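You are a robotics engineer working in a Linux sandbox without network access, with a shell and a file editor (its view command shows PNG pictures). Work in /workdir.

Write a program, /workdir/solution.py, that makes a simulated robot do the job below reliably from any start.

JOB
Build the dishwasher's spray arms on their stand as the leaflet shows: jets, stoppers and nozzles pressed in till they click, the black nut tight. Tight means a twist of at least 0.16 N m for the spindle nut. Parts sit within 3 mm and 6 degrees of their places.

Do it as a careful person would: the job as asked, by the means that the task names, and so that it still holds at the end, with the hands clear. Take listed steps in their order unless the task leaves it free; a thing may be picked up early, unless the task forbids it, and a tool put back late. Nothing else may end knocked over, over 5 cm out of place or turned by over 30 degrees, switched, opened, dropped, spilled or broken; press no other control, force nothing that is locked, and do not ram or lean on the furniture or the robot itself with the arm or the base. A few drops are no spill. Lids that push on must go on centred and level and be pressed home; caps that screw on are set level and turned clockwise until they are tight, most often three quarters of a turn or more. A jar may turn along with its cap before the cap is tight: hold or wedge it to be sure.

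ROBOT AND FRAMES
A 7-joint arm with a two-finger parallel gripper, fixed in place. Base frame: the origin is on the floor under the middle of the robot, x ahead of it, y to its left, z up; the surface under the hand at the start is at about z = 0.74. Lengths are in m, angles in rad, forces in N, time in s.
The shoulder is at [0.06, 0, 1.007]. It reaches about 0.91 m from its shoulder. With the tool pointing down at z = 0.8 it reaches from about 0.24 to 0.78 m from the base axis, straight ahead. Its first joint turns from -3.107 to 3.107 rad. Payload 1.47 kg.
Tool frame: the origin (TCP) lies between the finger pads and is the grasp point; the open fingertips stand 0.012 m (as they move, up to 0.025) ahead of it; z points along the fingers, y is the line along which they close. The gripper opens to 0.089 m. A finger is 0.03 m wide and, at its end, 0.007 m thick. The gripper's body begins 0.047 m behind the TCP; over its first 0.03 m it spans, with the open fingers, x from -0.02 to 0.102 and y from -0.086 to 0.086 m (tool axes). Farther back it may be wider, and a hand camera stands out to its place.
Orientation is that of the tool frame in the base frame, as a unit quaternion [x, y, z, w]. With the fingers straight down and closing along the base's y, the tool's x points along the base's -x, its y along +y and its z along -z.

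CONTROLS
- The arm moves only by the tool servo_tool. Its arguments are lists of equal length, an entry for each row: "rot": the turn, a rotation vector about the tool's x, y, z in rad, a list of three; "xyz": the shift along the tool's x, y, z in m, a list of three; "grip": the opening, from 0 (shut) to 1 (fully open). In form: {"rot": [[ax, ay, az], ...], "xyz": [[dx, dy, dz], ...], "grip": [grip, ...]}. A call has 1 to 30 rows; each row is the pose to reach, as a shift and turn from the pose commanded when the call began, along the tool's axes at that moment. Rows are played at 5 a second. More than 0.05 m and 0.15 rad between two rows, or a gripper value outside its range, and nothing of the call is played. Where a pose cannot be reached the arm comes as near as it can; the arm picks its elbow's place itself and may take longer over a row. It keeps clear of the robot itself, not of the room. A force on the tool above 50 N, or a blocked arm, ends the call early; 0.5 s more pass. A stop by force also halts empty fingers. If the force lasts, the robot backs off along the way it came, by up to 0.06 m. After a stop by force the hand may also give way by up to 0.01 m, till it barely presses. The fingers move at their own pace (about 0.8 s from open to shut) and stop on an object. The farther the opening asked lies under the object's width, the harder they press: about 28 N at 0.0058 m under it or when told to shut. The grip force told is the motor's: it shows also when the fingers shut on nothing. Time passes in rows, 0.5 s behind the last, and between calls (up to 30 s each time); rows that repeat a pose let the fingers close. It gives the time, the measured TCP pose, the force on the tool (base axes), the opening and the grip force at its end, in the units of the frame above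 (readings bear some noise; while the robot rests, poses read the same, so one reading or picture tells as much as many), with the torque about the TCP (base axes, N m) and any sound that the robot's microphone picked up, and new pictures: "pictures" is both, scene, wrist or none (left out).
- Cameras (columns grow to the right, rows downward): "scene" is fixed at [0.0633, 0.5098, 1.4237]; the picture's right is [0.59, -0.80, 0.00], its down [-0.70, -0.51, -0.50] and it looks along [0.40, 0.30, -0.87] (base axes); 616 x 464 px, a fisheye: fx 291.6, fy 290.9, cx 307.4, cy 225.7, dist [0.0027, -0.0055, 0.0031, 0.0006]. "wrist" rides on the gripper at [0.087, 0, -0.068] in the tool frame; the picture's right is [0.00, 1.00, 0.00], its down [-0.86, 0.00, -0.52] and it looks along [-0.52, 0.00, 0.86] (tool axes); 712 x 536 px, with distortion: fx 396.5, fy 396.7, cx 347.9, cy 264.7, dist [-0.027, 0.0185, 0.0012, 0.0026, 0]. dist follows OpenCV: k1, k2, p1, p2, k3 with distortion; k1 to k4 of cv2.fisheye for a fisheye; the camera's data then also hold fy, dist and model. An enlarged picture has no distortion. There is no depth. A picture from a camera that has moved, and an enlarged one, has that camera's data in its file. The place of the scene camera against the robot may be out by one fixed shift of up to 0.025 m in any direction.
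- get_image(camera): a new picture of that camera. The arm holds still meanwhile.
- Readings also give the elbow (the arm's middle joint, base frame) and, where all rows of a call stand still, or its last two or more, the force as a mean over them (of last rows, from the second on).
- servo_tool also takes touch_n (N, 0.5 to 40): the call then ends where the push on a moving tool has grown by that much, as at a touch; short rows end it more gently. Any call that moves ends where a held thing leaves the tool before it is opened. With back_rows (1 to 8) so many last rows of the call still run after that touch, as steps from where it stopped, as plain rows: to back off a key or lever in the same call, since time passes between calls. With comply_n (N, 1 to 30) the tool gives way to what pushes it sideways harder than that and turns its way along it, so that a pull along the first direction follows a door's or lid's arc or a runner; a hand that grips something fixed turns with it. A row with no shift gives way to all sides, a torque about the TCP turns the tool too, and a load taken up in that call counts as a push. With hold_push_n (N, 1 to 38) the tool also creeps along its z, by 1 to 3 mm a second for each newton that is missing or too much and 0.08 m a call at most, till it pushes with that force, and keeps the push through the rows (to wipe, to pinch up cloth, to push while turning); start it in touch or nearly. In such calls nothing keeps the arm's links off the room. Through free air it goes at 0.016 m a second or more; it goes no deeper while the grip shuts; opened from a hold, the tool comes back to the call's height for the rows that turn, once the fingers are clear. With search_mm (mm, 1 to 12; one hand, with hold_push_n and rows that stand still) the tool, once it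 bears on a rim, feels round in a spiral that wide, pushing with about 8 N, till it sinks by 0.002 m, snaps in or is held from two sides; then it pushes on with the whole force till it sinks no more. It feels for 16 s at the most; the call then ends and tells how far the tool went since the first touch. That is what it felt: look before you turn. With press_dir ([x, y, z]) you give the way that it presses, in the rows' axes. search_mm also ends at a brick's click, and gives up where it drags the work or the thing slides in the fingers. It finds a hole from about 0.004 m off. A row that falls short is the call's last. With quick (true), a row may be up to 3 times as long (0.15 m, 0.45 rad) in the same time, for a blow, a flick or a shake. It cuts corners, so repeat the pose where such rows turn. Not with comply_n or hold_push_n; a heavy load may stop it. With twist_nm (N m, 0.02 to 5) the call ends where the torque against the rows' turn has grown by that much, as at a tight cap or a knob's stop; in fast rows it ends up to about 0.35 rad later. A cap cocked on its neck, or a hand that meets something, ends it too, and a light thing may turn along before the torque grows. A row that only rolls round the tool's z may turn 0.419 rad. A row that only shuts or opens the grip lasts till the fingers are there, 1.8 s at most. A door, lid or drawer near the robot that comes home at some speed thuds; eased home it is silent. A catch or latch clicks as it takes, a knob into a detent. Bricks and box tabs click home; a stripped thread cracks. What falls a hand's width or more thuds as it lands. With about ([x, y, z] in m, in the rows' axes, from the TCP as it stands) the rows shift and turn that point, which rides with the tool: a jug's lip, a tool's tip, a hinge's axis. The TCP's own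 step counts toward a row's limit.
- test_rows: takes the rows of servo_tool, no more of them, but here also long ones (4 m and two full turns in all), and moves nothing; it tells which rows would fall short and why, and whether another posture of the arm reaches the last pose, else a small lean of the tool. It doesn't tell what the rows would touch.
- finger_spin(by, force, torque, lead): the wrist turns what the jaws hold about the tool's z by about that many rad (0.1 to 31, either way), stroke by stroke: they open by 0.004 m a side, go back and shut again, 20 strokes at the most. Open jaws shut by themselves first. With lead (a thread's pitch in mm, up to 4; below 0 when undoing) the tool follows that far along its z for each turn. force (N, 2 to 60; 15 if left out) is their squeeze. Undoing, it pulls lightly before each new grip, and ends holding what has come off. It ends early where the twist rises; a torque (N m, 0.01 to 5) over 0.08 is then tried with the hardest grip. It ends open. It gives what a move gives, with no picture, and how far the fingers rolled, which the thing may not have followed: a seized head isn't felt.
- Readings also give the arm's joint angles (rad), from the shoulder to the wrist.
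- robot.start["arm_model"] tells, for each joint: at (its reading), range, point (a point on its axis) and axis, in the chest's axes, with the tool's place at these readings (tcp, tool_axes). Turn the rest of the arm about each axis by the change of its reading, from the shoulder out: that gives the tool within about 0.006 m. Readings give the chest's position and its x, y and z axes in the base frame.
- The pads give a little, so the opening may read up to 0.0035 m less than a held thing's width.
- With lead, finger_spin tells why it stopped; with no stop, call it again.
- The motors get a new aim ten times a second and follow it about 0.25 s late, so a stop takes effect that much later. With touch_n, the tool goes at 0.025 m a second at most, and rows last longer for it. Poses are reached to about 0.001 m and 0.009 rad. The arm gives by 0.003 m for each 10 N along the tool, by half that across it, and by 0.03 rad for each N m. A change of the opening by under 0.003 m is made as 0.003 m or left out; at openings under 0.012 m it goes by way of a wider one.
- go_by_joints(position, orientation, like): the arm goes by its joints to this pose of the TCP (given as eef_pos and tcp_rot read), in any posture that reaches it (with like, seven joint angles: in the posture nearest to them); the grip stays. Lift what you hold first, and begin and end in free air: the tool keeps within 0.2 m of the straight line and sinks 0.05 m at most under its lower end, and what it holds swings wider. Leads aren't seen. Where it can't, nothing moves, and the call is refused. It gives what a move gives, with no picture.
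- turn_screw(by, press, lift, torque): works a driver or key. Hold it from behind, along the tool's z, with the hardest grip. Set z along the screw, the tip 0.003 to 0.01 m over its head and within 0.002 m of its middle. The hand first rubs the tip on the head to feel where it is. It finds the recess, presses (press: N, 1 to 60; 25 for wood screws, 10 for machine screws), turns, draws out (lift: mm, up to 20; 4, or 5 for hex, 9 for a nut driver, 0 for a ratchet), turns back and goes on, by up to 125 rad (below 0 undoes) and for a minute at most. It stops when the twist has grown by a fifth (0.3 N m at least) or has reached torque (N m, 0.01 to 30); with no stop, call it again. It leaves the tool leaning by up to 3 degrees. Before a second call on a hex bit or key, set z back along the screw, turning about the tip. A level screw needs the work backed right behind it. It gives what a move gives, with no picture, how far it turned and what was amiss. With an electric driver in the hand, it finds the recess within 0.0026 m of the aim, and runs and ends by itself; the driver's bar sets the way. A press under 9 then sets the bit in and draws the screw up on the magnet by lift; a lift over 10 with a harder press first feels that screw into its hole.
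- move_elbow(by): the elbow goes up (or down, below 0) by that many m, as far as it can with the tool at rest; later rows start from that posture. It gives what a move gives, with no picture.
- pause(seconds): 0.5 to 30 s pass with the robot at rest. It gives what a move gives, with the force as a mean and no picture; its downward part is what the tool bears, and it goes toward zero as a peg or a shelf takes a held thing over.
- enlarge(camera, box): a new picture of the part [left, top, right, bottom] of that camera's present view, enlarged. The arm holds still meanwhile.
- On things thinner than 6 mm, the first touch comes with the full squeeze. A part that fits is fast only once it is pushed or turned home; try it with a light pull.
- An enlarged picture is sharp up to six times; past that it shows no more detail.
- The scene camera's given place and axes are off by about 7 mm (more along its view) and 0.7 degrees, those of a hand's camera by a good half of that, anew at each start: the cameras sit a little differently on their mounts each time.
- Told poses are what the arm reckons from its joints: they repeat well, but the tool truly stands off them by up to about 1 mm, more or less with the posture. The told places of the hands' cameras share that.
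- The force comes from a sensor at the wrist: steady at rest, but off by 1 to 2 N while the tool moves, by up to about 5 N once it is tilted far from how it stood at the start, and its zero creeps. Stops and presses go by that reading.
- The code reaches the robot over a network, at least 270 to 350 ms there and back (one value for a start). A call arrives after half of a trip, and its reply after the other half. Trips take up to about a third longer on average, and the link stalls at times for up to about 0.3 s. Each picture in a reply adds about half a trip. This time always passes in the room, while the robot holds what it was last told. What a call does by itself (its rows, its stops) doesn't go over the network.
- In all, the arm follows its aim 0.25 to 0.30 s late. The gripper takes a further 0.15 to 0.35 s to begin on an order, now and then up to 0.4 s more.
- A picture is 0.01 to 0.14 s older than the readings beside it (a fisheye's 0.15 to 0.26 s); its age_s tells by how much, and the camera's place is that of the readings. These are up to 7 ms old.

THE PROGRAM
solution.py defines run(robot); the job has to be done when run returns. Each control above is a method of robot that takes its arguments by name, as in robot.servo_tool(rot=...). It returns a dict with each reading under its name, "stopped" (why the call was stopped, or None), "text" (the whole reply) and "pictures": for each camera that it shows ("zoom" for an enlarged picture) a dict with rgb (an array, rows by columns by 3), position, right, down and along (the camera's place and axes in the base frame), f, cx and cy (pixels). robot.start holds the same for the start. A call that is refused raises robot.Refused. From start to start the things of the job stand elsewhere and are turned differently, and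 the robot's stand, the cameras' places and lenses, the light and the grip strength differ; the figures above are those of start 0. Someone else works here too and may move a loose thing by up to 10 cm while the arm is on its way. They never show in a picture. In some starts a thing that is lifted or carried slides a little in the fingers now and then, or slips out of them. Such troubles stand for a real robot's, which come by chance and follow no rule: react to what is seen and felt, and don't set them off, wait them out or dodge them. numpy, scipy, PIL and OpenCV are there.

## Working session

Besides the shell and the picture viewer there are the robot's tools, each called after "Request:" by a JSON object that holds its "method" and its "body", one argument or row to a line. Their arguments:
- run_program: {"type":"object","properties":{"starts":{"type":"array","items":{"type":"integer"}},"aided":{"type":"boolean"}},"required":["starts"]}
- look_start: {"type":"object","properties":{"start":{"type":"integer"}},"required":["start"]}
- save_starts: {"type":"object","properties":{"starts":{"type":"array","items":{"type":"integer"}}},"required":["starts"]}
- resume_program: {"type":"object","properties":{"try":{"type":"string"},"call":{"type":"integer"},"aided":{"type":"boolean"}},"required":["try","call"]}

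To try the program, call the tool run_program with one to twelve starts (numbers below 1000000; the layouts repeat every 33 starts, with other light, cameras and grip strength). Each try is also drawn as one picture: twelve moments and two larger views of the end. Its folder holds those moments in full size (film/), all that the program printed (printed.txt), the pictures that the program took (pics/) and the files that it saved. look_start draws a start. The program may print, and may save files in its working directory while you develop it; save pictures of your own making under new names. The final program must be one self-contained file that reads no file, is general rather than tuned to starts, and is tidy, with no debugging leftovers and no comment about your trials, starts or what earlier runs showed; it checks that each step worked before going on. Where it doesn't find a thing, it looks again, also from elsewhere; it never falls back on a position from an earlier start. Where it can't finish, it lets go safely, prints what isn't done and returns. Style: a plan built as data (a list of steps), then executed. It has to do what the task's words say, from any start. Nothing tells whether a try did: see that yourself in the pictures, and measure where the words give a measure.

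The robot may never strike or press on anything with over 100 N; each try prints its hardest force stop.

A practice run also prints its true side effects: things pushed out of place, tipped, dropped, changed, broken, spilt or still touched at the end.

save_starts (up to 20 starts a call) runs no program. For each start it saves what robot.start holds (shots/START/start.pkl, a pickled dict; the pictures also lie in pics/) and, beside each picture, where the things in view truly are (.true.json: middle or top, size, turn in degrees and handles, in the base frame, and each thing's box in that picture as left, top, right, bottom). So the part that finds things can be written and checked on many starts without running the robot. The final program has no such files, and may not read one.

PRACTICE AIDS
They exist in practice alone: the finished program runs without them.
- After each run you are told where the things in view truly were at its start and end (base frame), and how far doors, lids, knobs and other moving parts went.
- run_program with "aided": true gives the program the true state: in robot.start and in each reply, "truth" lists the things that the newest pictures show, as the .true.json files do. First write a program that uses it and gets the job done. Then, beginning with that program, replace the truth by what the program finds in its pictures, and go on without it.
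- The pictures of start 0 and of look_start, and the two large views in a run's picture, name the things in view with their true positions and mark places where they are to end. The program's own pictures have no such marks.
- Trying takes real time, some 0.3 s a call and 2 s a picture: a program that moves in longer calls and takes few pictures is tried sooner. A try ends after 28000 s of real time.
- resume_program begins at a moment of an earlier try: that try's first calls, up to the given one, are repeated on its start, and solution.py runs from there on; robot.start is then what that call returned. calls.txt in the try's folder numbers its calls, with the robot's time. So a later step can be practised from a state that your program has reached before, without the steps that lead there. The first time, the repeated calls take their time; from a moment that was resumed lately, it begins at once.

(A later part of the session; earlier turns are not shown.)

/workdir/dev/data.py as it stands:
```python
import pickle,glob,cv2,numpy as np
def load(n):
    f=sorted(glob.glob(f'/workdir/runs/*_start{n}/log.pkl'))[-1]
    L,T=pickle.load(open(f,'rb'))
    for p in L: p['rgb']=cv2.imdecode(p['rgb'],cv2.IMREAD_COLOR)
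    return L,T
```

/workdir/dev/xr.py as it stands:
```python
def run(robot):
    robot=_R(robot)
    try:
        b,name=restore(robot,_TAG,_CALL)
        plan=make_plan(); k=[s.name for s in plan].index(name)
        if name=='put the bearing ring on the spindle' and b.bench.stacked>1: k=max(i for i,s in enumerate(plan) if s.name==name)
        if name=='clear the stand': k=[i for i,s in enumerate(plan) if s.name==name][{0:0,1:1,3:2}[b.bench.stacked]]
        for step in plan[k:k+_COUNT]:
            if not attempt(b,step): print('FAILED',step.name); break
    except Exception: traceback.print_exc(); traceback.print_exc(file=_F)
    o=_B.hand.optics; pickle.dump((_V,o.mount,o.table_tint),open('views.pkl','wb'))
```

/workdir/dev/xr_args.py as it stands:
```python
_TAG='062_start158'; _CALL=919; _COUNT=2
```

View /workdir/runs/073_start1003/film.png

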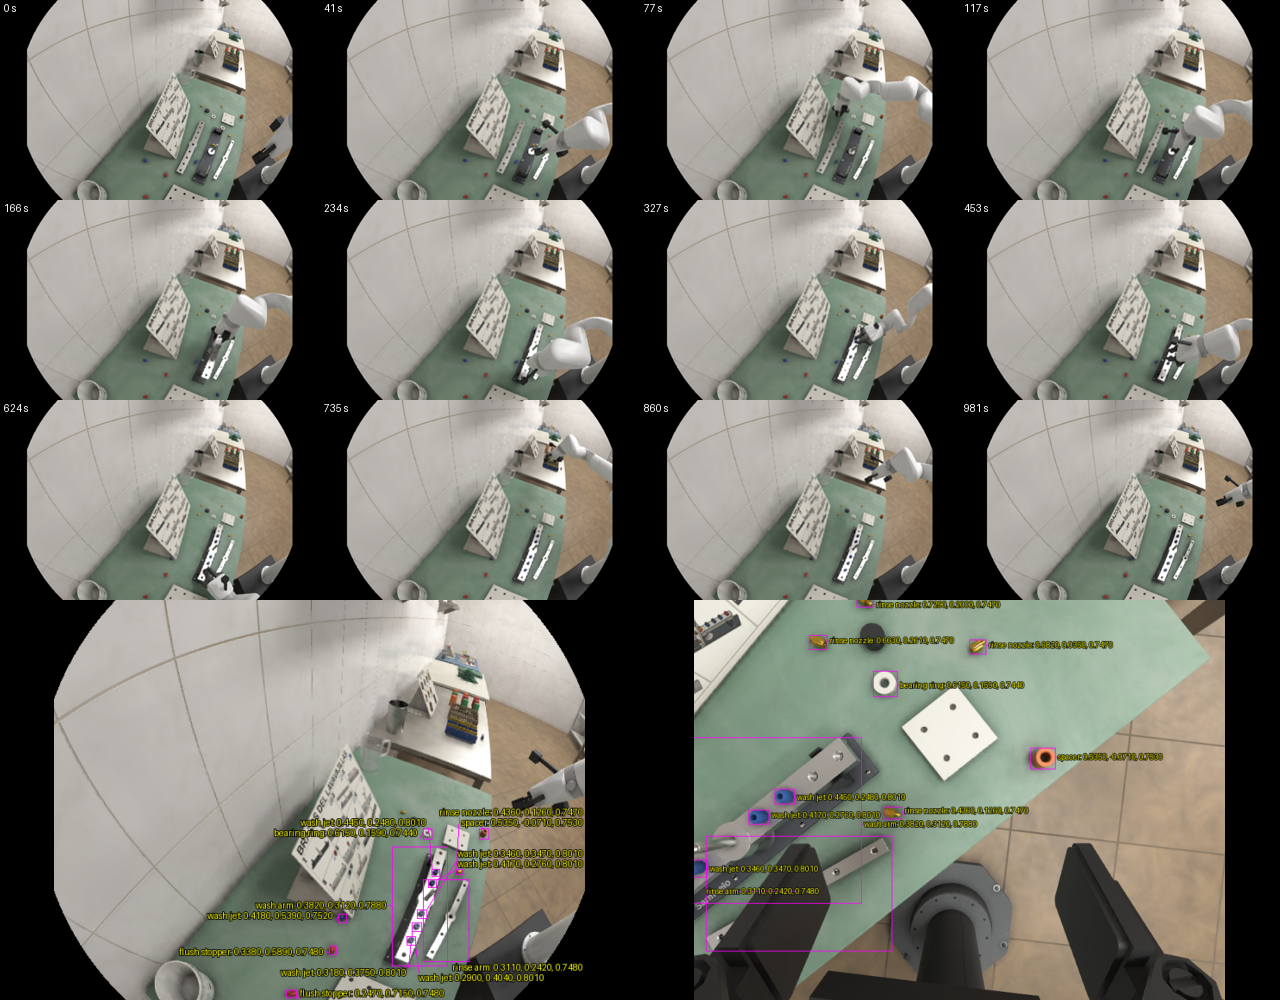

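View /workdir/runs/073_start1004/film.png

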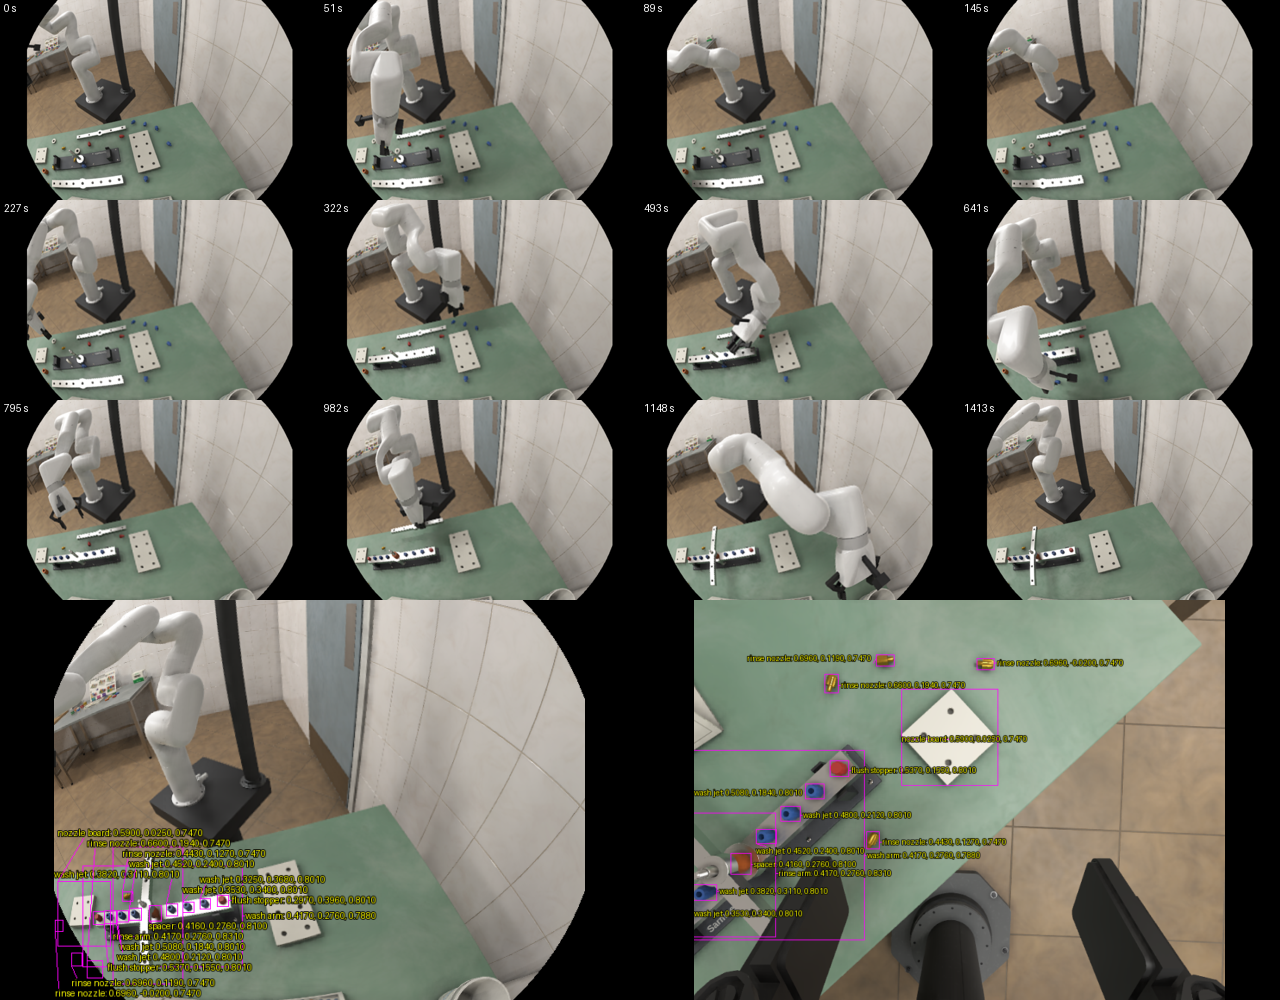

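```bash
cd /workdir/dev; ls ../runs/073_start1003 ../runs/073_start1004; ls ../runs/073_start1003/pics | wc -l; cat res.sh; cat rv.py; cat log.py; cat mk.py
```

```text
../runs/073_start1003:
calls.txt
film
film.png
pics
printed.txt
solution.py

../runs/073_start1004:
calls.txt
film
film.png
pics
printed.txt
solution.py
334
# res.sh tag call count
echo "_TAG='$1'; _CALL=$2; _COUNT=$3" > xr_args.py; python3 mk.py log.py xr_args.py xr.py
from S import *
import glob
def run_views(tag):
    d=glob.glob(f'/workdir/runs/{tag}*')[0]
    V,mount,tint_=pickle.load(open(d+'/views.pkl','rb')); o=Optics(mount,tint_); out={}
    for n,p,op in V:
        p['rgb']=np.ascontiguousarray(cv2.imdecode(p['rgb'],1)[...,::-1]); out[n]=View(p,o,op)
    return out
def sheet(ims,f='/tmp/m.png',w=440,cols=3):
    ims=[cv2.resize(np.ascontiguousarray(i[...,::-1]),(w,w*3//4),interpolation=cv2.INTER_AREA) for i in ims]
    while len(ims)%cols: ims.append(0*ims[0])
    cv2.imwrite(f,np.vstack([np.hstack(ims[i:i+cols]) for i in range(0,len(ims),cols)]))
if __name__=='__main__':
    V=run_views(sys.argv[1]); ns=[min(V,key=lambda k:abs(k-int(a))) for a in sys.argv[2:]]; print(ns)
    sheet([V[n].rgb for n in ns],w=440 if len(ns)>2 else 660,cols=min(3,len(ns)))
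import pickle, time, traceback, zlib, collections
np.set_printoptions(precision=4, suppress=True, linewidth=200)
_F=open('log.txt','w'); _N=[0]; _V=[]; _T0=time.time(); _TM=collections.Counter(); _ST={}
G=globals()
def L(*a): print(_N[0],*a,file=_F,flush=True)
def mm(v): return np.round(1000*np.asarray(v),1)
_KINDS={k.name:k for k in SMALL_KINDS+(PLATE,JET_BOARD,WASH_ARM,RINSE_ARM,NOZZLE_BOARD,LEAFLET)}
def _enc(o):
    if isinstance(o,(Round,Slab)): return ('@k',o.name)
    if isinstance(o,Chart): return ('@c',o.patch.centre,o.patch.half,o.patch.cell,zlib.compress(o.table.tobytes()))
    if isinstance(o,(Thing,Bench,Arm,Optics)): return ('@o',type(o).__name__,{k:_enc(v) for k,v in vars(o).items()})
    if isinstance(o,dict): return {_enc(k):_enc(v) for k,v in o.items()}
    if isinstance(o,(list,tuple,set)): return type(o)(_enc(v) for v in o)
    return o.copy() if isinstance(o,np.ndarray) else o
def _dec(o):
    if isinstance(o,tuple) and o and isinstance(o[0],str) and o[0][0]=='@':
        if o[0]=='@k': return _KINDS[o[1]]
        if o[0]=='@c':
            c=Chart.__new__(Chart); c.patch=Patch(o[1],(o[2]+.5)*o[3],o[3]); c.table=np.frombuffer(zlib.decompress(o[4]),np.uint8).reshape(2*o[2]+1,-1).copy(); return c
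        r=G[o[1]].__new__(G[o[1]]); vars(r).update({k:_dec(v) for k,v in o[2].items()}); return r
    if isinstance(o,dict): return {_dec(k):_dec(v) for k,v in o.items()}
    if isinstance(o,(list,tuple,set)): return type(o)(_dec(v) for v in o)
    return o
class _R:
    def __init__(s,r): s._r=r; s.start=r.start; s.Refused=r.Refused; s.last=r.start
    def __getattr__(s,n):
        f=getattr(s._r,n)
        def g(**k):
            _N[0]+=1; t=time.time()
            try: r=f(**k)
            except s.Refused as e: _N[0]-=1; L('REFUSED',n,str(e)[:100],np.round(s.last['joint angles'],2),np.round(k.get('like',0),2)); raise
            _TM[n]+=time.time()-t
            if 'joint angles' in r: s.last=r
            if r.get('heard') or (r.get('stopped') and 'as much as' not in r['stopped']): L('  ',n,r.get('heard'),(r.get('stopped') or '')[:70])
            if n=='finger_spin': L('  spin',r.get('fingers rolled'),mm(r['eef_pos']))
            return r
        return g
def _wrap(o,n,post):
    f=o[n] if isinstance(o,dict) else getattr(o,n)
    def g(*a,**k):
        r=f(*a,**k); post(r,*a,**k); return r
    if isinstance(o,dict): o[n]=g
    else: setattr(o,n,g)
def _pic(r,h,*a):
    r.n=_N[0]; p=dict(r.picture); p['rgb']=cv2.imencode('.jpg',p['rgb'][...,::-1],[1,96])[1]; _V.append((_N[0],p,r.opening))
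_wrap(Hand,'picture',_pic); _wrap(Hand,'zoom',_pic)
def _mv(r,h,*a,**k):
    if k.get('rest') or k.get('touch_n') or k.get('opening')==0: L('    mv',mm(h.place),'d',mm(h.place-h.aim),'F',h.push.round(1),'T',h.torque,'o',mm(h.opening),'touch'*r)
_wrap(Hand,'move',_mv)
_wrap(G,'find_rim',lambda r,v,near,rad,*a,**k:L('  rim',mm(rad),mm(near),None if r is None else mm(r-near)))
_wrap(G,'measure_rinse_arm',lambda r,v,arm,*a:L('  rinse',None if r is None else round(wrap(bearing(r)-bearing(_B.bench.stand.across)),3)))
_wrap(G,'measure_held',lambda r,v,c,ax,rad:L('  held',mm(rad[0]),mm(c),None if r is None else '%s %s'%(mm(r[0]-c),(r[1]-ax).round(3))))
_wrap(Fetcher,'hover_over',lambda g,s,p:L(' grip',p.kind.name,mm(p.centre),p.axis.round(2),'rank',g.hold.rank,'lean',g.hold.lean,'roll',g.hold.roll,'shift',g.hold.shift,'op',g.opening,'w',mm(g.hold.width)))
_wrap(Fetcher,'put_down',lambda p,s:L(' put',p.kind.name,mm(p.centre)))
_wrap(Fetcher,'measure_stand',lambda p,s:L(' stand',mm(s.bench.stand.centre),np.degrees(bearing(s.bench.stand.axis)),'mount',s.hand.optics.mount))
_wrap(Bench,'read_survey',lambda r,b,v:L(' survey',[k.name for k in b.slabs],b.leaflet is not None,len(b.clutter),{k.name:len(b.loose(k)) for k in SMALL_KINDS}))
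_wrap(Planner,'freeing_swing',lambda r,s,p:r and L('  SWING',r,p.kind.name,mm(p.centre)))
_sf=side_facing
def side_facing(v,arm):
    sc=[]; es=Edges.scores
    def w(*a): r=es(*a); sc.append(round(float(r.max()),2)); return r
    Edges.scores=w
    try: r=_sf(v,arm)
    finally: Edges.scores=es
    L('  SIDE',arm.kind.name,mm(arm.centre),arm.axis,'cam',mm(v.place),sc,r); return r
_refit=Fetcher.refit
def _rf(s,p,ax):
    c,a=p.centre,p.axis; fp=G['fit_part']; sc=[]
    def w(*x): r=fp(*x); sc.append(round(float(r[1]),2)); return r
    G['fit_part']=w
    try: _refit(s,p,ax)
    finally: G['fit_part']=fp; L('  refit',p.kind.name,mm(c),mm(p.centre-c),round(wrap(bearing(p.axis)-bearing(a)),2),sc)
Fetcher.refit=_rf
_attempt=attempt
def attempt(b,step,*a,**k):
    G['_B']=b; L('STEP',step.name,'%.0fs'%(time.time()-_T0))
    _ST[_N[0]]=_enc((step.name,b.arm,b.bench,b.hand.optics,b.hand.asked,{k:v for k,v in b.hand.lens.items() if k!='rgb'},b.hand.lens['rgb'].shape))
    pickle.dump(_ST,open('states.pkl','wb'))
    return _attempt(b,step,*a,**k)
def restore(robot,tag,call):
    import glob
    name,arm,bench,optics,asked,lens,shape=_dec(pickle.load(open(glob.glob(f'/workdir/runs/{tag}*')[0]+'/states.pkl','rb'))[call])
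    return assemble(robot,arm,bench,optics,asked,dict(lens,rgb=np.zeros(shape,np.uint8)),call),name
def assemble(robot,arm,bench,optics,asked,lens,call):
    _N[0]=call; robot.start=dict(robot.start,pictures={'wrist':lens}); b=Builder.__new__(Builder); b.arm,b.bench=arm,bench; b.hand=h=Hand(robot,arm); h.optics=optics; h.asked=asked
    h.read(robot.start); h.aim=h.place; b.planner=Planner(arm,bench); b.tried=[]; G['_B']=b
    return b
_mi=Mishap.__init__
def _m(s,*a): _mi(s,*a); L('MISHAP',*a,mm(_B.hand.place))
Mishap.__init__=_m
_run=run
def run(robot):
    try: _run(_R(robot))
    except Exception: traceback.print_exc(); traceback.print_exc(file=_F)
    L('END %.0fs'%(time.time()-_T0),'cpu %.0f'%time.process_time(),{k:round(v) for k,v in _TM.items()}); o=_B.hand.optics
    pickle.dump((_V,o.mount,o.table_tint),open('views.pkl','wb'))
_wrap(Builder,'peg_depth',lambda r,*a:L('  depth',mm(r)))
_wrap(Builder,'feel_top',lambda r,*a:L('  nutrise',mm(r)))
_wrap(Builder,'is_seated',lambda r,*a:L('  SEATED',r))
_wrap(Builder,'give_way',lambda r,*a:L('  GIVEWAY',r))
_wrap(Builder,'press_home',lambda r,*a:L('  TOPPRESS'))
_wrap(Builder,'slide',lambda r,s,z:L('  lower',r,mm(s.hand.foot[2]-z)))
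_gbj=Hand.go_by_joints
def _g(h,q):
    if h.held is not None: L('  fixposture',(h.joints-q).round(2),mm(h.place-h.arm.pose(q)[0]))
    return _gbj(h,q)
Hand.go_by_joints=_g
def _guard(f):
    def g(*a,**k):
        try: return f(*a,**k)
        except Mishap: raise
        except Exception: L('BUG'); traceback.print_exc(file=_F); _F.flush(); raise
    return g
for _n in ('find_stand','clear_stand','stack','fit_peg','tighten_nut','square_rinse_arm','recover','let_go'): setattr(Builder,_n,_guard(getattr(Builder,_n)))

import glob,sys
def source(upto='z'): return ''.join(open(f).read() for f in sorted(glob.glob('/workdir/src/[a-z]_*.py')) if f.split('/')[-1][0]<=upto)
if __name__=='__main__':
    s=source()
    for f in sys.argv[1:]: s+='\n\n'+open(f).read()
    open('/workdir/solution.py','w').write(s); compile(s,'solution.py','exec'); print(len(s.splitlines()),'lines')
```

```bash
cd /workdir/runs/073_start1004; grep -n "left the\|thud" calls.txt | head; head -5 calls.txt | cut -c1-250; ls pics | tail -5; ls pics | grep png | tr '\n' ' ' | cut -c1-4000; echo; cd ../073_start1003;  grep -n "left the\|thud" calls.txt | head; ls pics | grep png | tr '\n' ' ' | cut -c1-4000
```

```text
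1 2.3 s go_by_joints
2 4.8 s go_by_joints
3 5.2 s get_image
4 7.6 s go_by_joints
5 7.9 s get_image
862_wrist.png
864_wrist.json
864_wrist.png
866_wrist.json
866_wrist.png
000_scene.png 000_wrist.png 003_wrist.png 006_wrist.png 009_wrist.png 011_wrist.png 014_wrist.png 016_wrist.png 019_wrist.png 021_wrist.png 024_wrist.png 025_zoom.png 029_zoom.png 035_zoom.png 039_wrist.png 042_wrist.png 043_zoom.png 048_zoom.png 067_wrist.png 068_zoom.png 072_zoom.png 088_wrist.png 089_zoom.png 093_zoom.png 110_wrist.png 111_zoom.png 115_zoom.png 126_wrist.png 128_wrist.png 130_wrist.png 133_wrist.png 135_wrist.png 136_zoom.png 140_zoom.png 146_zoom.png 149_zoom.png 151_wrist.png 152_zoom.png 156_zoom.png 166_zoom.png 174_zoom.png 177_wrist.png 179_wrist.png 183_zoom.png 196_zoom.png 207_wrist.png 208_zoom.png 212_zoom.png 226_zoom.png 228_zoom.png 248_wrist.png 249_zoom.png 252_zoom.png 266_zoom.png 269_zoom.png 289_wrist.png 290_zoom.png 294_zoom.png 312_zoom.png 315_zoom.png 334_wrist.png 335_zoom.png 339_zoom.png 351_zoom.png 353_zoom.png 371_wrist.png 372_zoom.png 378_zoom.png 399_wrist.png 400_zoom.png 403_zoom.png 417_zoom.png 419_zoom.png 439_wrist.png 440_zoom.png 444_zoom.png 461_wrist.png 462_zoom.png 465_zoom.png 477_zoom.png 479_zoom.png 496_wrist.png 497_zoom.png 501_zoom.png 513_zoom.png 515_zoom.png 534_wrist.png 535_zoom.png 539_zoom.png 555_zoom.png 557_zoom.png 576_wrist.png 577_zoom.png 581_zoom.png 588_zoom.png 597_wrist.png 599_wrist.png 602_zoom.png 611_zoom.png 620_wrist.png 622_wrist.png 624_wrist.png 626_wrist.png 628_wrist.png 630_wrist.png 632_wrist.png 634_wrist.png 636_wrist.png 638_wrist.png 641_wrist.png 643_wrist.png 645_wrist.png 647_wrist.png 649_wrist.png 651_wrist.png 652_zoom.png 657_wrist.png 659_wrist.png 661_wrist.png 663_wrist.png 665_wrist.png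 667_wrist.png 669_wrist.png 671_wrist.png 673_wrist.png 676_wrist.png 678_wrist.png 680_wrist.png 682_wrist.png 684_wrist.png 686_wrist.png 688_wrist.png 690_wrist.png 692_wrist.png 694_wrist.png 696_wrist.png 698_wrist.png 701_wrist.png 702_zoom.png 704_wrist.png 705_zoom.png 711_wrist.png 713_wrist.png 715_wrist.png 717_wrist.png 719_wrist.png 721_wrist.png 723_wrist.png 725_wrist.png 727_wrist.png 729_wrist.png 731_wrist.png 733_wrist.png 735_wrist.png 737_wrist.png 739_wrist.png 741_wrist.png 743_wrist.png 745_wrist.png 748_wrist.png 750_wrist.png 752_wrist.png 755_wrist.png 757_wrist.png 759_wrist.png 761_wrist.png 763_wrist.png 765_wrist.png 767_wrist.png 769_wrist.png 771_wrist.png 773_wrist.png 775_wrist.png 777_wrist.png 779_wrist.png 781_wrist.png 783_wrist.png 786_wrist.png 788_wrist.png 790_wrist.png 792_wrist.png 794_wrist.png 796_wrist.png 798_wrist.png 799_zoom.png 801_wrist.png 802_zoom.png 807_wrist.png 809_wrist.png 811_wrist.png 813_wrist.png 815_wrist.png 817_wrist.png 819_wrist.png 821_wrist.png 823_wrist.png 825_wrist.png 828_wrist.png 830_wrist.png 832_wrist.png 834_wrist.png 836_wrist.png 838_wrist.png 840_wrist.png 842_wrist.png 844_wrist.png 846_wrist.png 848_wrist.png 851_wrist.png 852_zoom.png 856_wrist.png 858_wrist.png 860_wrist.png 862_wrist.png 864_wrist.png 866_wrist.png 

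000_scene.png 000_wrist.png 003_wrist.png 006_wrist.png 008_wrist.png 010_wrist.png 013_wrist.png 015_wrist.png 018_wrist.png 019_zoom.png 023_zoom.png 029_zoom.png 033_wrist.png 036_wrist.png 037_zoom.png 041_zoom.png 063_wrist.png 064_zoom.png 068_zoom.png 080_zoom.png 092_zoom.png 095_wrist.png 098_wrist.png 102_zoom.png 115_zoom.png 131_wrist.png 132_zoom.png 135_zoom.png 140_wrist.png 142_wrist.png 144_wrist.png 146_wrist.png 149_wrist.png 151_wrist.png 152_zoom.png 156_zoom.png 173_zoom.png 175_zoom.png 193_wrist.png 194_zoom.png 197_zoom.png 208_zoom.png 211_zoom.png 230_wrist.png 231_zoom.png 234_zoom.png 250_wrist.png 252_wrist.png 254_wrist.png 256_wrist.png 259_wrist.png 262_wrist.png 263_zoom.png 266_zoom.png 278_zoom.png 280_zoom.png 299_wrist.png 300_zoom.png 305_zoom.png 326_wrist.png 327_zoom.png 330_zoom.png 341_zoom.png 343_zoom.png 363_wrist.png 364_zoom.png 367_zoom.png 383_wrist.png 384_zoom.png 388_zoom.png 401_zoom.png 403_zoom.png 421_wrist.png 423_wrist.png 425_wrist.png 427_wrist.png 429_wrist.png 432_wrist.png 434_wrist.png 436_wrist.png 438_wrist.png 440_wrist.png 442_wrist.png 444_wrist.png 446_wrist.png 448_wrist.png 452_wrist.png 454_wrist.png 456_wrist.png 458_wrist.png 460_wrist.png 462_wrist.png 464_wrist.png 466_wrist.png 468_wrist.png 470_wrist.png 472_wrist.png 475_wrist.png 477_wrist.png 479_wrist.png 481_wrist.png 483_wrist.png 485_wrist.png 487_wrist.png 489_wrist.png 492_wrist.png 494_wrist.png 496_wrist.png 499_wrist.png 501_wrist.png 503_wrist.png 505_wrist.png 507_wrist.png 509_wrist.png 511_wrist.png 513_wrist.png 515_wrist.png 517_wrist.png 519_wrist.png 521_wrist.png 524_wrist.png 526_wrist.png 528_wrist.png 530_wrist.png 533_wrist.png 535_wrist.png 537_wrist.png 539_wrist.png 541_wrist.png 543_wrist.png 545_wrist.png 547_wrist.png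 550_wrist.png 552_wrist.png 554_wrist.png 556_wrist.png 558_wrist.png 560_wrist.png 562_wrist.png 564_wrist.png 566_wrist.png 568_wrist.png 570_wrist.png 573_wrist.png 575_wrist.png 578_wrist.png 580_wrist.png 582_wrist.png 584_wrist.png 586_wrist.png 588_wrist.png 590_wrist.png 592_wrist.png 594_wrist.png 596_wrist.png 598_wrist.png 600_wrist.png 602_wrist.png 604_wrist.png 606_wrist.png 609_wrist.png 611_wrist.png 614_wrist.png 616_wrist.png 618_wrist.png 620_wrist.png 622_wrist.png 
```

```bash
cd /workdir/dev; cat > pv.py <<'E'
import sys,glob,cv2,numpy as np
d=glob.glob(f'/workdir/runs/{sys.argv[1]}*')[0]
ims=[]
for a in sys.argv[2:]:
    f=glob.glob(f'{d}/pics/{int(a):03d}_*.png')[0]; i=cv2.imread(f); w=440 if len(sys.argv)>4 else 660
    i=cv2.resize(i,(w,w*3//4),interpolation=cv2.INTER_AREA); cv2.putText(i,a,(5,20),0,.7,(0,255,255),2); ims.append(i)
cols=min(3,len(ims))
while len(ims)%cols: ims.append(0*ims[0])
cv2.imwrite('/tmp/m.png',np.vstack([np.hstack(ims[i:i+cols]) for i in range(0,len(ims),cols)]))
E
python3 pv.py 073_start1004 651 652 657 659 661 663 665 667 669 701 702 705; sed -n 560,660p ../runs/073_start1004/calls.txt | tr '\n' ';'; cat S.py
```

```text
560 1000.1 s servo_tool;561 1002.0 s go_by_joints;562 1004.2 s servo_tool;563 1004.6 s get_image;564 1006.8 s go_by_joints;565 1007.1 s get_image;566 1009.3 s go_by_joints;567 1009.7 s get_image;568 1012.4 s go_by_joints;569 1012.8 s get_image;570 1015.4 s go_by_joints;571 1015.8 s get_image;572 1018.6 s go_by_joints;573 1019.0 s get_image;574 1024.5 s go_by_joints;575 1024.8 s get_image;576 1027.0 s go_by_joints;577 1027.3 s get_image;578 1029.0 s go_by_joints;579 1029.4 s get_image;580 1032.8 s go_by_joints;581 1033.2 s get_image;582 1035.2 s go_by_joints;583 1035.6 s get_image;584 1037.4 s go_by_joints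;585 1037.8 s get_image;586 1040.7 s go_by_joints;587 1041.0 s get_image;588 1042.7 s go_by_joints;589 1043.1 s get_image;590 1045.4 s go_by_joints;591 1045.8 s get_image;592 1055.3 s go_by_joints;593 1055.7 s get_image;594 1056.8 s enlarge;595 1058.5 s servo_tool;596 1059.8 s go_by_joints;597 1062.5 s go_by_joints;598 1064.4 s go_by_joints;599 1064.7 s get_image;600 1067.7 s go_by_joints;601 1068.1 s get_image;602 1070.4 s go_by_joints;603 1070.8 s get_image;604 1073.5 s go_by_joints;605 1073.8 s get_image;606 1075.7 s go_by_joints;607 1076.1 s get_image;608 1079.0 s go_by_joints;609 1079.3 s get_image;610 1084.4 s go_by_joints;611 1084.8 s get_image;612 1087.0 s go_by_joints;613 1087.4 s get_image;614 1089.6 s go_by_joints;615 1089.9 s get_image;616 1092.7 s go_by_joints;617 1093.0 s get_image;618 1095.7 s go_by_joints;619 1096.0 s get_image;620 1098.9 s go_by_joints;621 1099.3 s get_image;622 1103.9 s go_by_joints;623 1104.3 s get_image;624 1107.1 s go_by_joints;625 1107.5 s get_image;626 1109.3 s go_by_joints;627 1109.7 s get_image;628 1113.1 s go_by_joints;629 1113.5 s get_image;630 1115.5 s go_by_joints;631 1115.8 s get_image;632 1118.5 s go_by_joints;633 1118.8 s get_image;634 1121.9 s go_by_joints;635 1122.3 s get_image;636 1124.1 s go_by_joints;637 1124.5 s get_image;638 1127.6 s go_by_joints;639 1128.0 s get_image;640 1137.2 s go_by_joints;641 1140.2 s go_by_joints;642 1140.5 s get_image;643 1141.6 s enlarge;644 1144.7 s go_by_joints;645 1145.1 s get_image;646 1146.2 s enlarge;647 1147.9 s servo_tool;648 1149.2 s go_by_joints;649 1152.1 s go_by_joints;650 1154.9 s go_by_joints;651 1155.3 s get_image;652 1157.4 s go_by_joints;653 1157.8 s get_image;654 1160.1 s go_by_joints;655 1160.5 s get_image;656 1163.2 s go_by_joints;657 1163.6 s get_image;658 1166.2 s go_by_joints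;659 1166.6 s get_image;660 1169.4 s go_by_joints;import mk,pickle,time,sys
import os
with open(f'/tmp/sol_src{os.getpid()}.py','w') as f_: f_.write(mk.source())
os.replace(f_.name,'/tmp/sol_src.py')
sys.path.insert(0,'/tmp')
import sol_src
from sol_src import *
from data import load
np.set_printoptions(precision=4,suppress=True,linewidth=170)
def views(n):
    L,T=load(n); o=Optics(); W=[View(p,o) for p in L if 'dist' in p]; Z=[View(p,o) for p in L if 'dist' not in p]
    o.mount=find_mount(W); o.table_tint=table_tint(W)
    for t in T: t['c']=np.array(t['centre'])-[0,0,.74]
    return W,Z,T,o
KIND={k.name:k for k in SMALL_KINDS+(PLATE,JET_BOARD,WASH_ARM,RINSE_ARM,NOZZLE_BOARD,LEAFLET)}
def bench(n,D={}):
    if not D: D.update(pickle.load(open('/workdir/dev/bench.pkl','rb')))
    d=D[n]; P_=d['chart'].patch; d['chart'].patch=Patch(P_.centre,(P_.half+.5)*P_.cell,P_.cell); arm=Arm(pickle.load(open(f'/workdir/shots/{n%33}/start.pkl','rb'))); b=Bench(arm.shoulder); b.chart=d['chart']; b.stand=Thing(PLATE,*d['stand'])
    b.leaflet=d['leaflet'] and Thing(LEAFLET,*d['leaflet']); b.slabs={KIND[k]:Thing(KIND[k],c,a) for k,c,a in d['slabs']}; b.parts=[Thing(KIND[k],c,a) for k,c,a in d['parts']]
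    return b,arm,Planner(arm,b)
```

View /tmp/m.png

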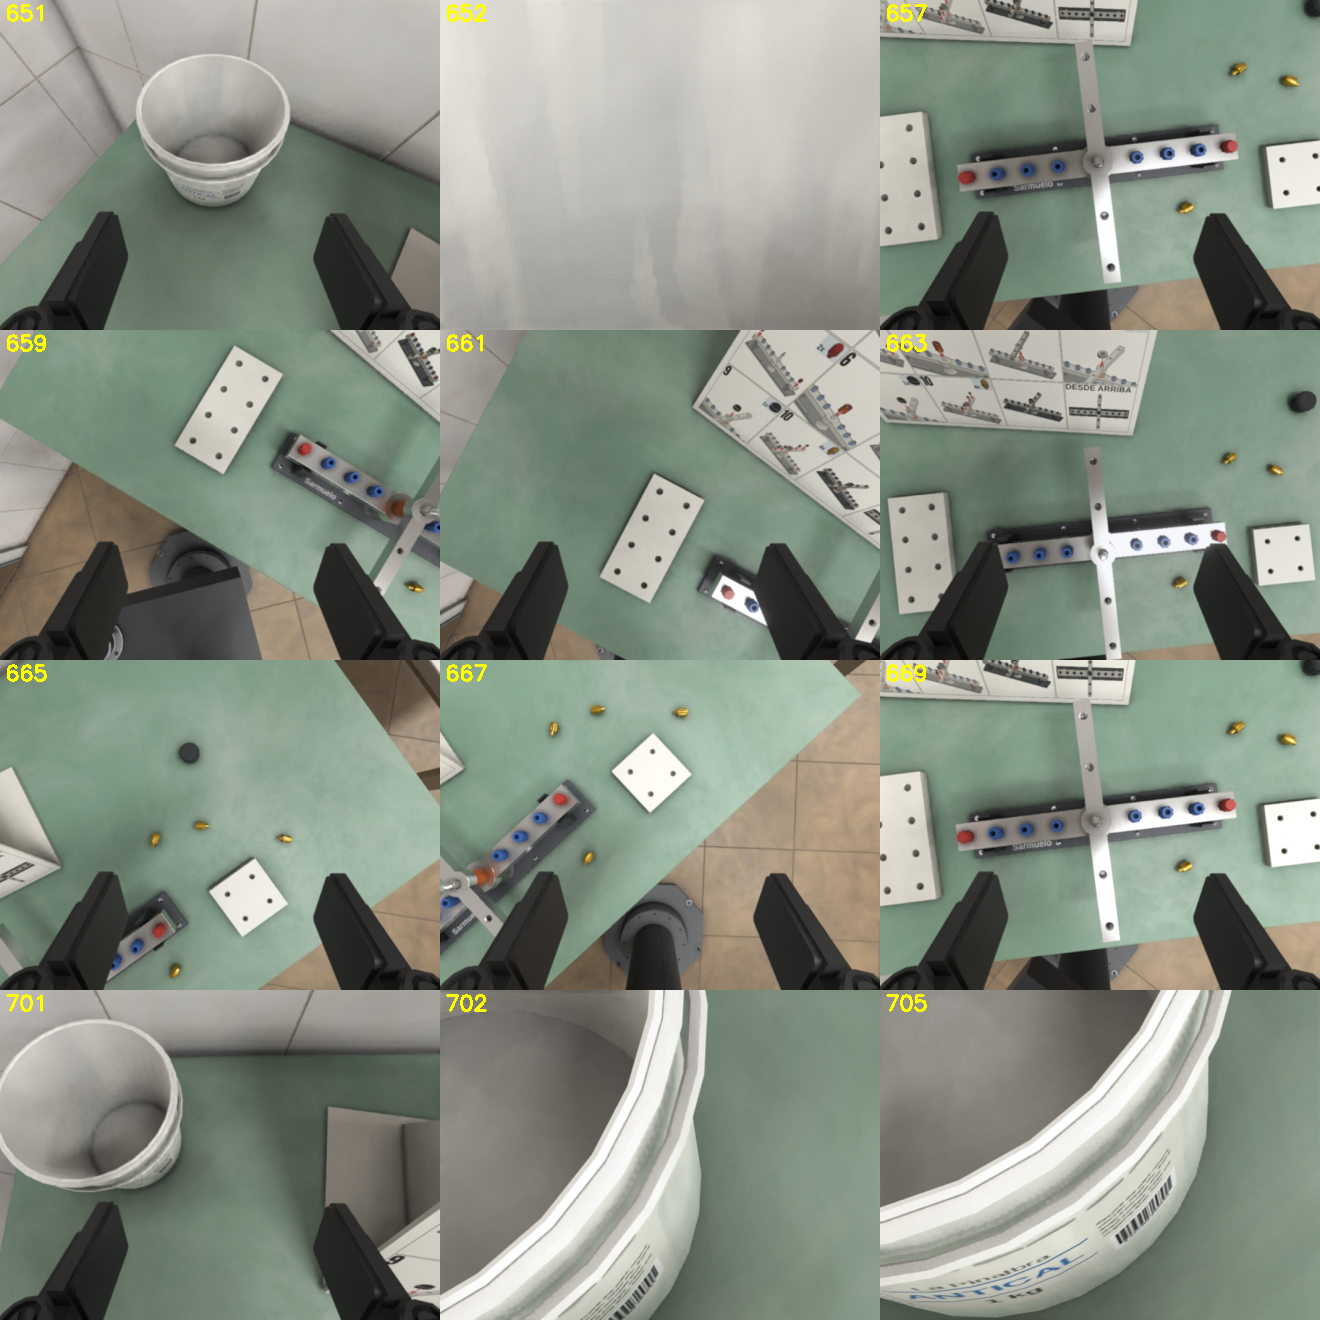

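```bash
cd /workdir/dev; python3 pv.py 073_start1004 88 110 111 115 126 128 130 133 135 136 151 177; sed -n 85,135p ../runs/073_start1004/calls.txt | tr '\n' ';'
```

```text
85 157.4 s go_by_joints;86 159.1 s servo_tool;87 159.4 s get_image;88 160.3 s enlarge;89 162.3 s servo_tool;90 164.8 s go_by_joints;91 165.2 s enlarge;92 166.7 s servo_tool;93 170.0 s servo_tool;94 172.0 s servo_tool;95 175.3 s servo_tool;96 177.8 s servo_tool;97 179.3 s servo_tool;98 182.3 s go_by_joints;99 184.4 s servo_tool;100 184.8 s get_image;101 187.8 s go_by_joints;102 188.1 s get_image;103 190.8 s go_by_joints;104 191.2 s get_image;105 193.8 s go_by_joints;106 194.2 s get_image;107 197.1 s go_by_joints;108 197.4 s get_image;109 202.0 s enlarge;110 204.3 s go_by_joints;111 206.4 s go_by_joints;112 206.8 s enlarge;113 209.1 s go_by_joints;114 211.2 s go_by_joints;115 213.3 s go_by_joints;116 215.3 s go_by_joints;117 215.7 s enlarge;118 218.0 s go_by_joints;119 220.0 s go_by_joints;120 220.4 s enlarge;121 222.2 s go_by_joints;122 222.5 s get_image;123 223.3 s enlarge;124 225.6 s servo_tool;125 227.3 s go_by_joints;126 227.7 s enlarge;127 229.1 s servo_tool;128 232.4 s servo_tool;129 233.9 s servo_tool;130 237.2 s servo_tool;131 240.1 s servo_tool;132 242.6 s servo_tool;133 243.9 s servo_tool;134 246.2 s servo_tool;135 246.6 s enlarge;
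```

View /tmp/m.png

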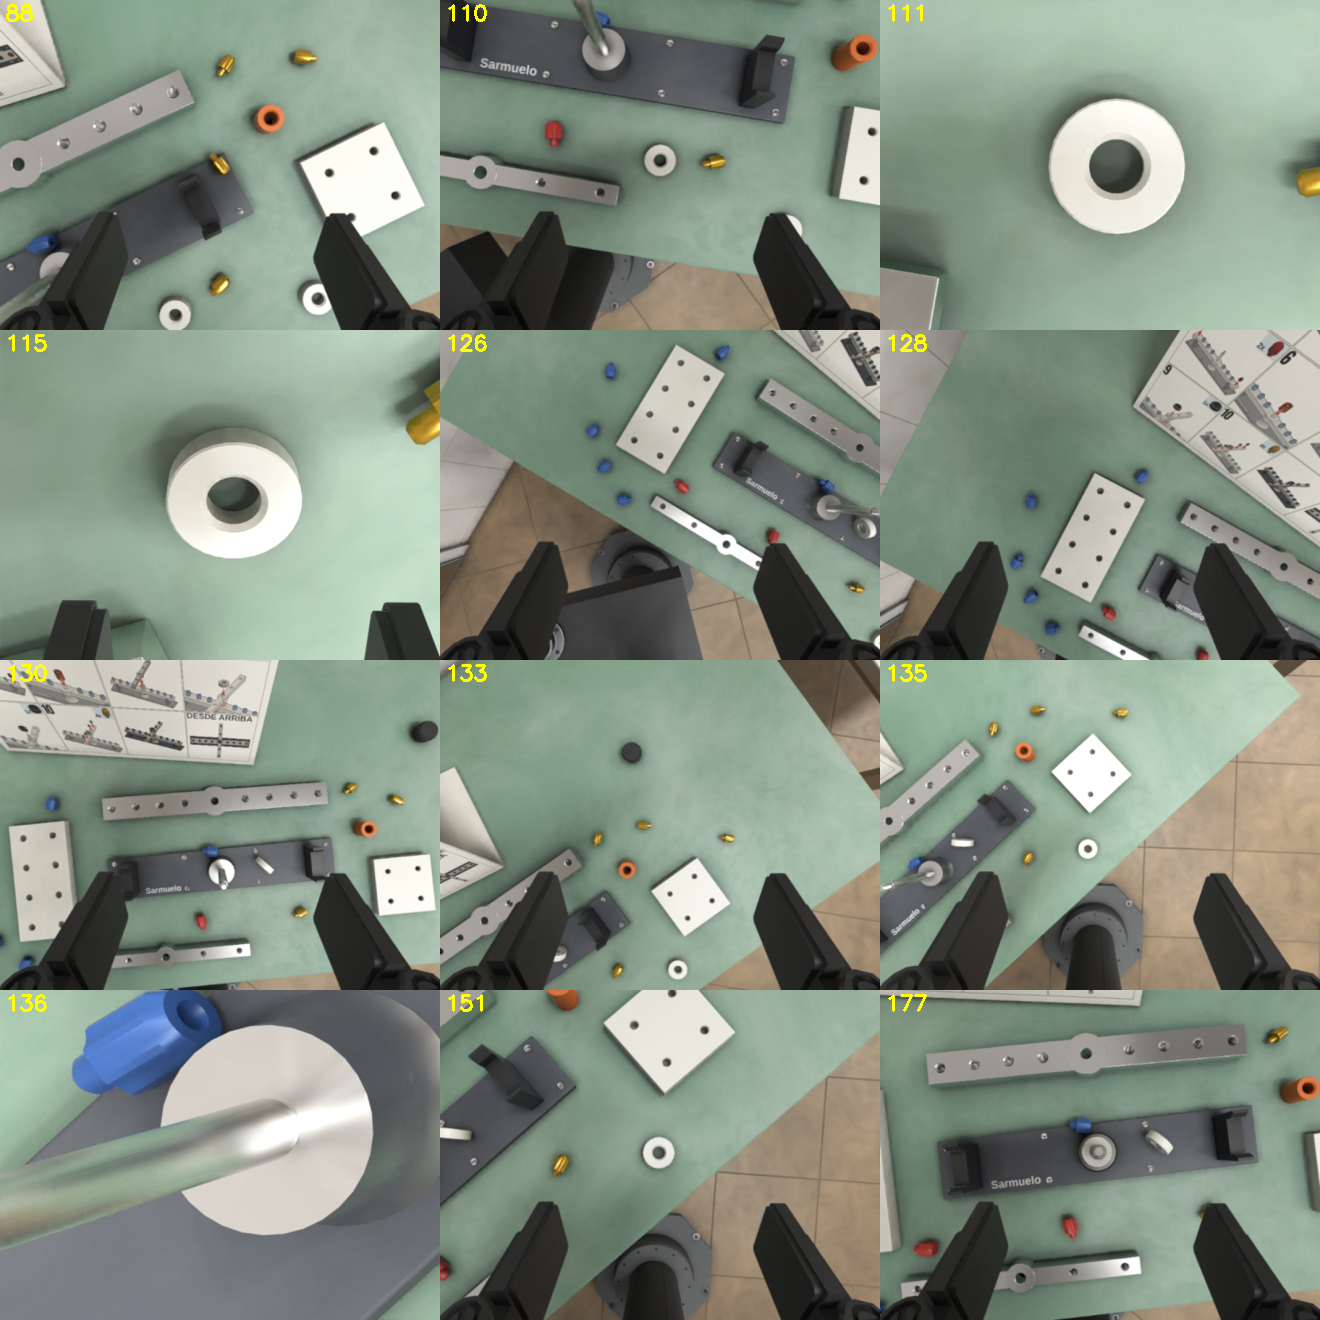

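```bash
cd /workdir/dev; python3 pv.py 073_start1003 230 231 234 250 252 254 421 423 425 444 446 448; sed -n 185,215p ../runs/073_start1003/calls.txt | tr '\n' ';'
```

```text
185 324.0 s servo_tool;186 325.1 s servo_tool;187 326.9 s servo_tool;188 328.3 s servo_tool;189 329.6 s servo_tool;190 331.2 s go_by_joints;191 333.6 s go_by_joints;192 336.2 s go_by_joints;193 338.1 s servo_tool;194 338.4 s get_image;195 339.2 s enlarge;196 341.6 s servo_tool;197 343.7 s go_by_joints;198 344.0 s enlarge;199 345.3 s servo_tool;200 348.6 s servo_tool;201 350.2 s servo_tool;202 353.4 s servo_tool;203 358.4 s servo_tool;204 360.1 s servo_tool;205 361.8 s servo_tool;206 363.4 s go_by_joints;207 365.3 s servo_tool;208 366.9 s servo_tool;209 369.4 s go_by_joints;210 371.8 s go_by_joints;211 373.9 s servo_tool;212 374.2 s get_image;213 376.4 s go_by_joints;214 376.9 s get_image;215 379.5 s go_by_joints;
```

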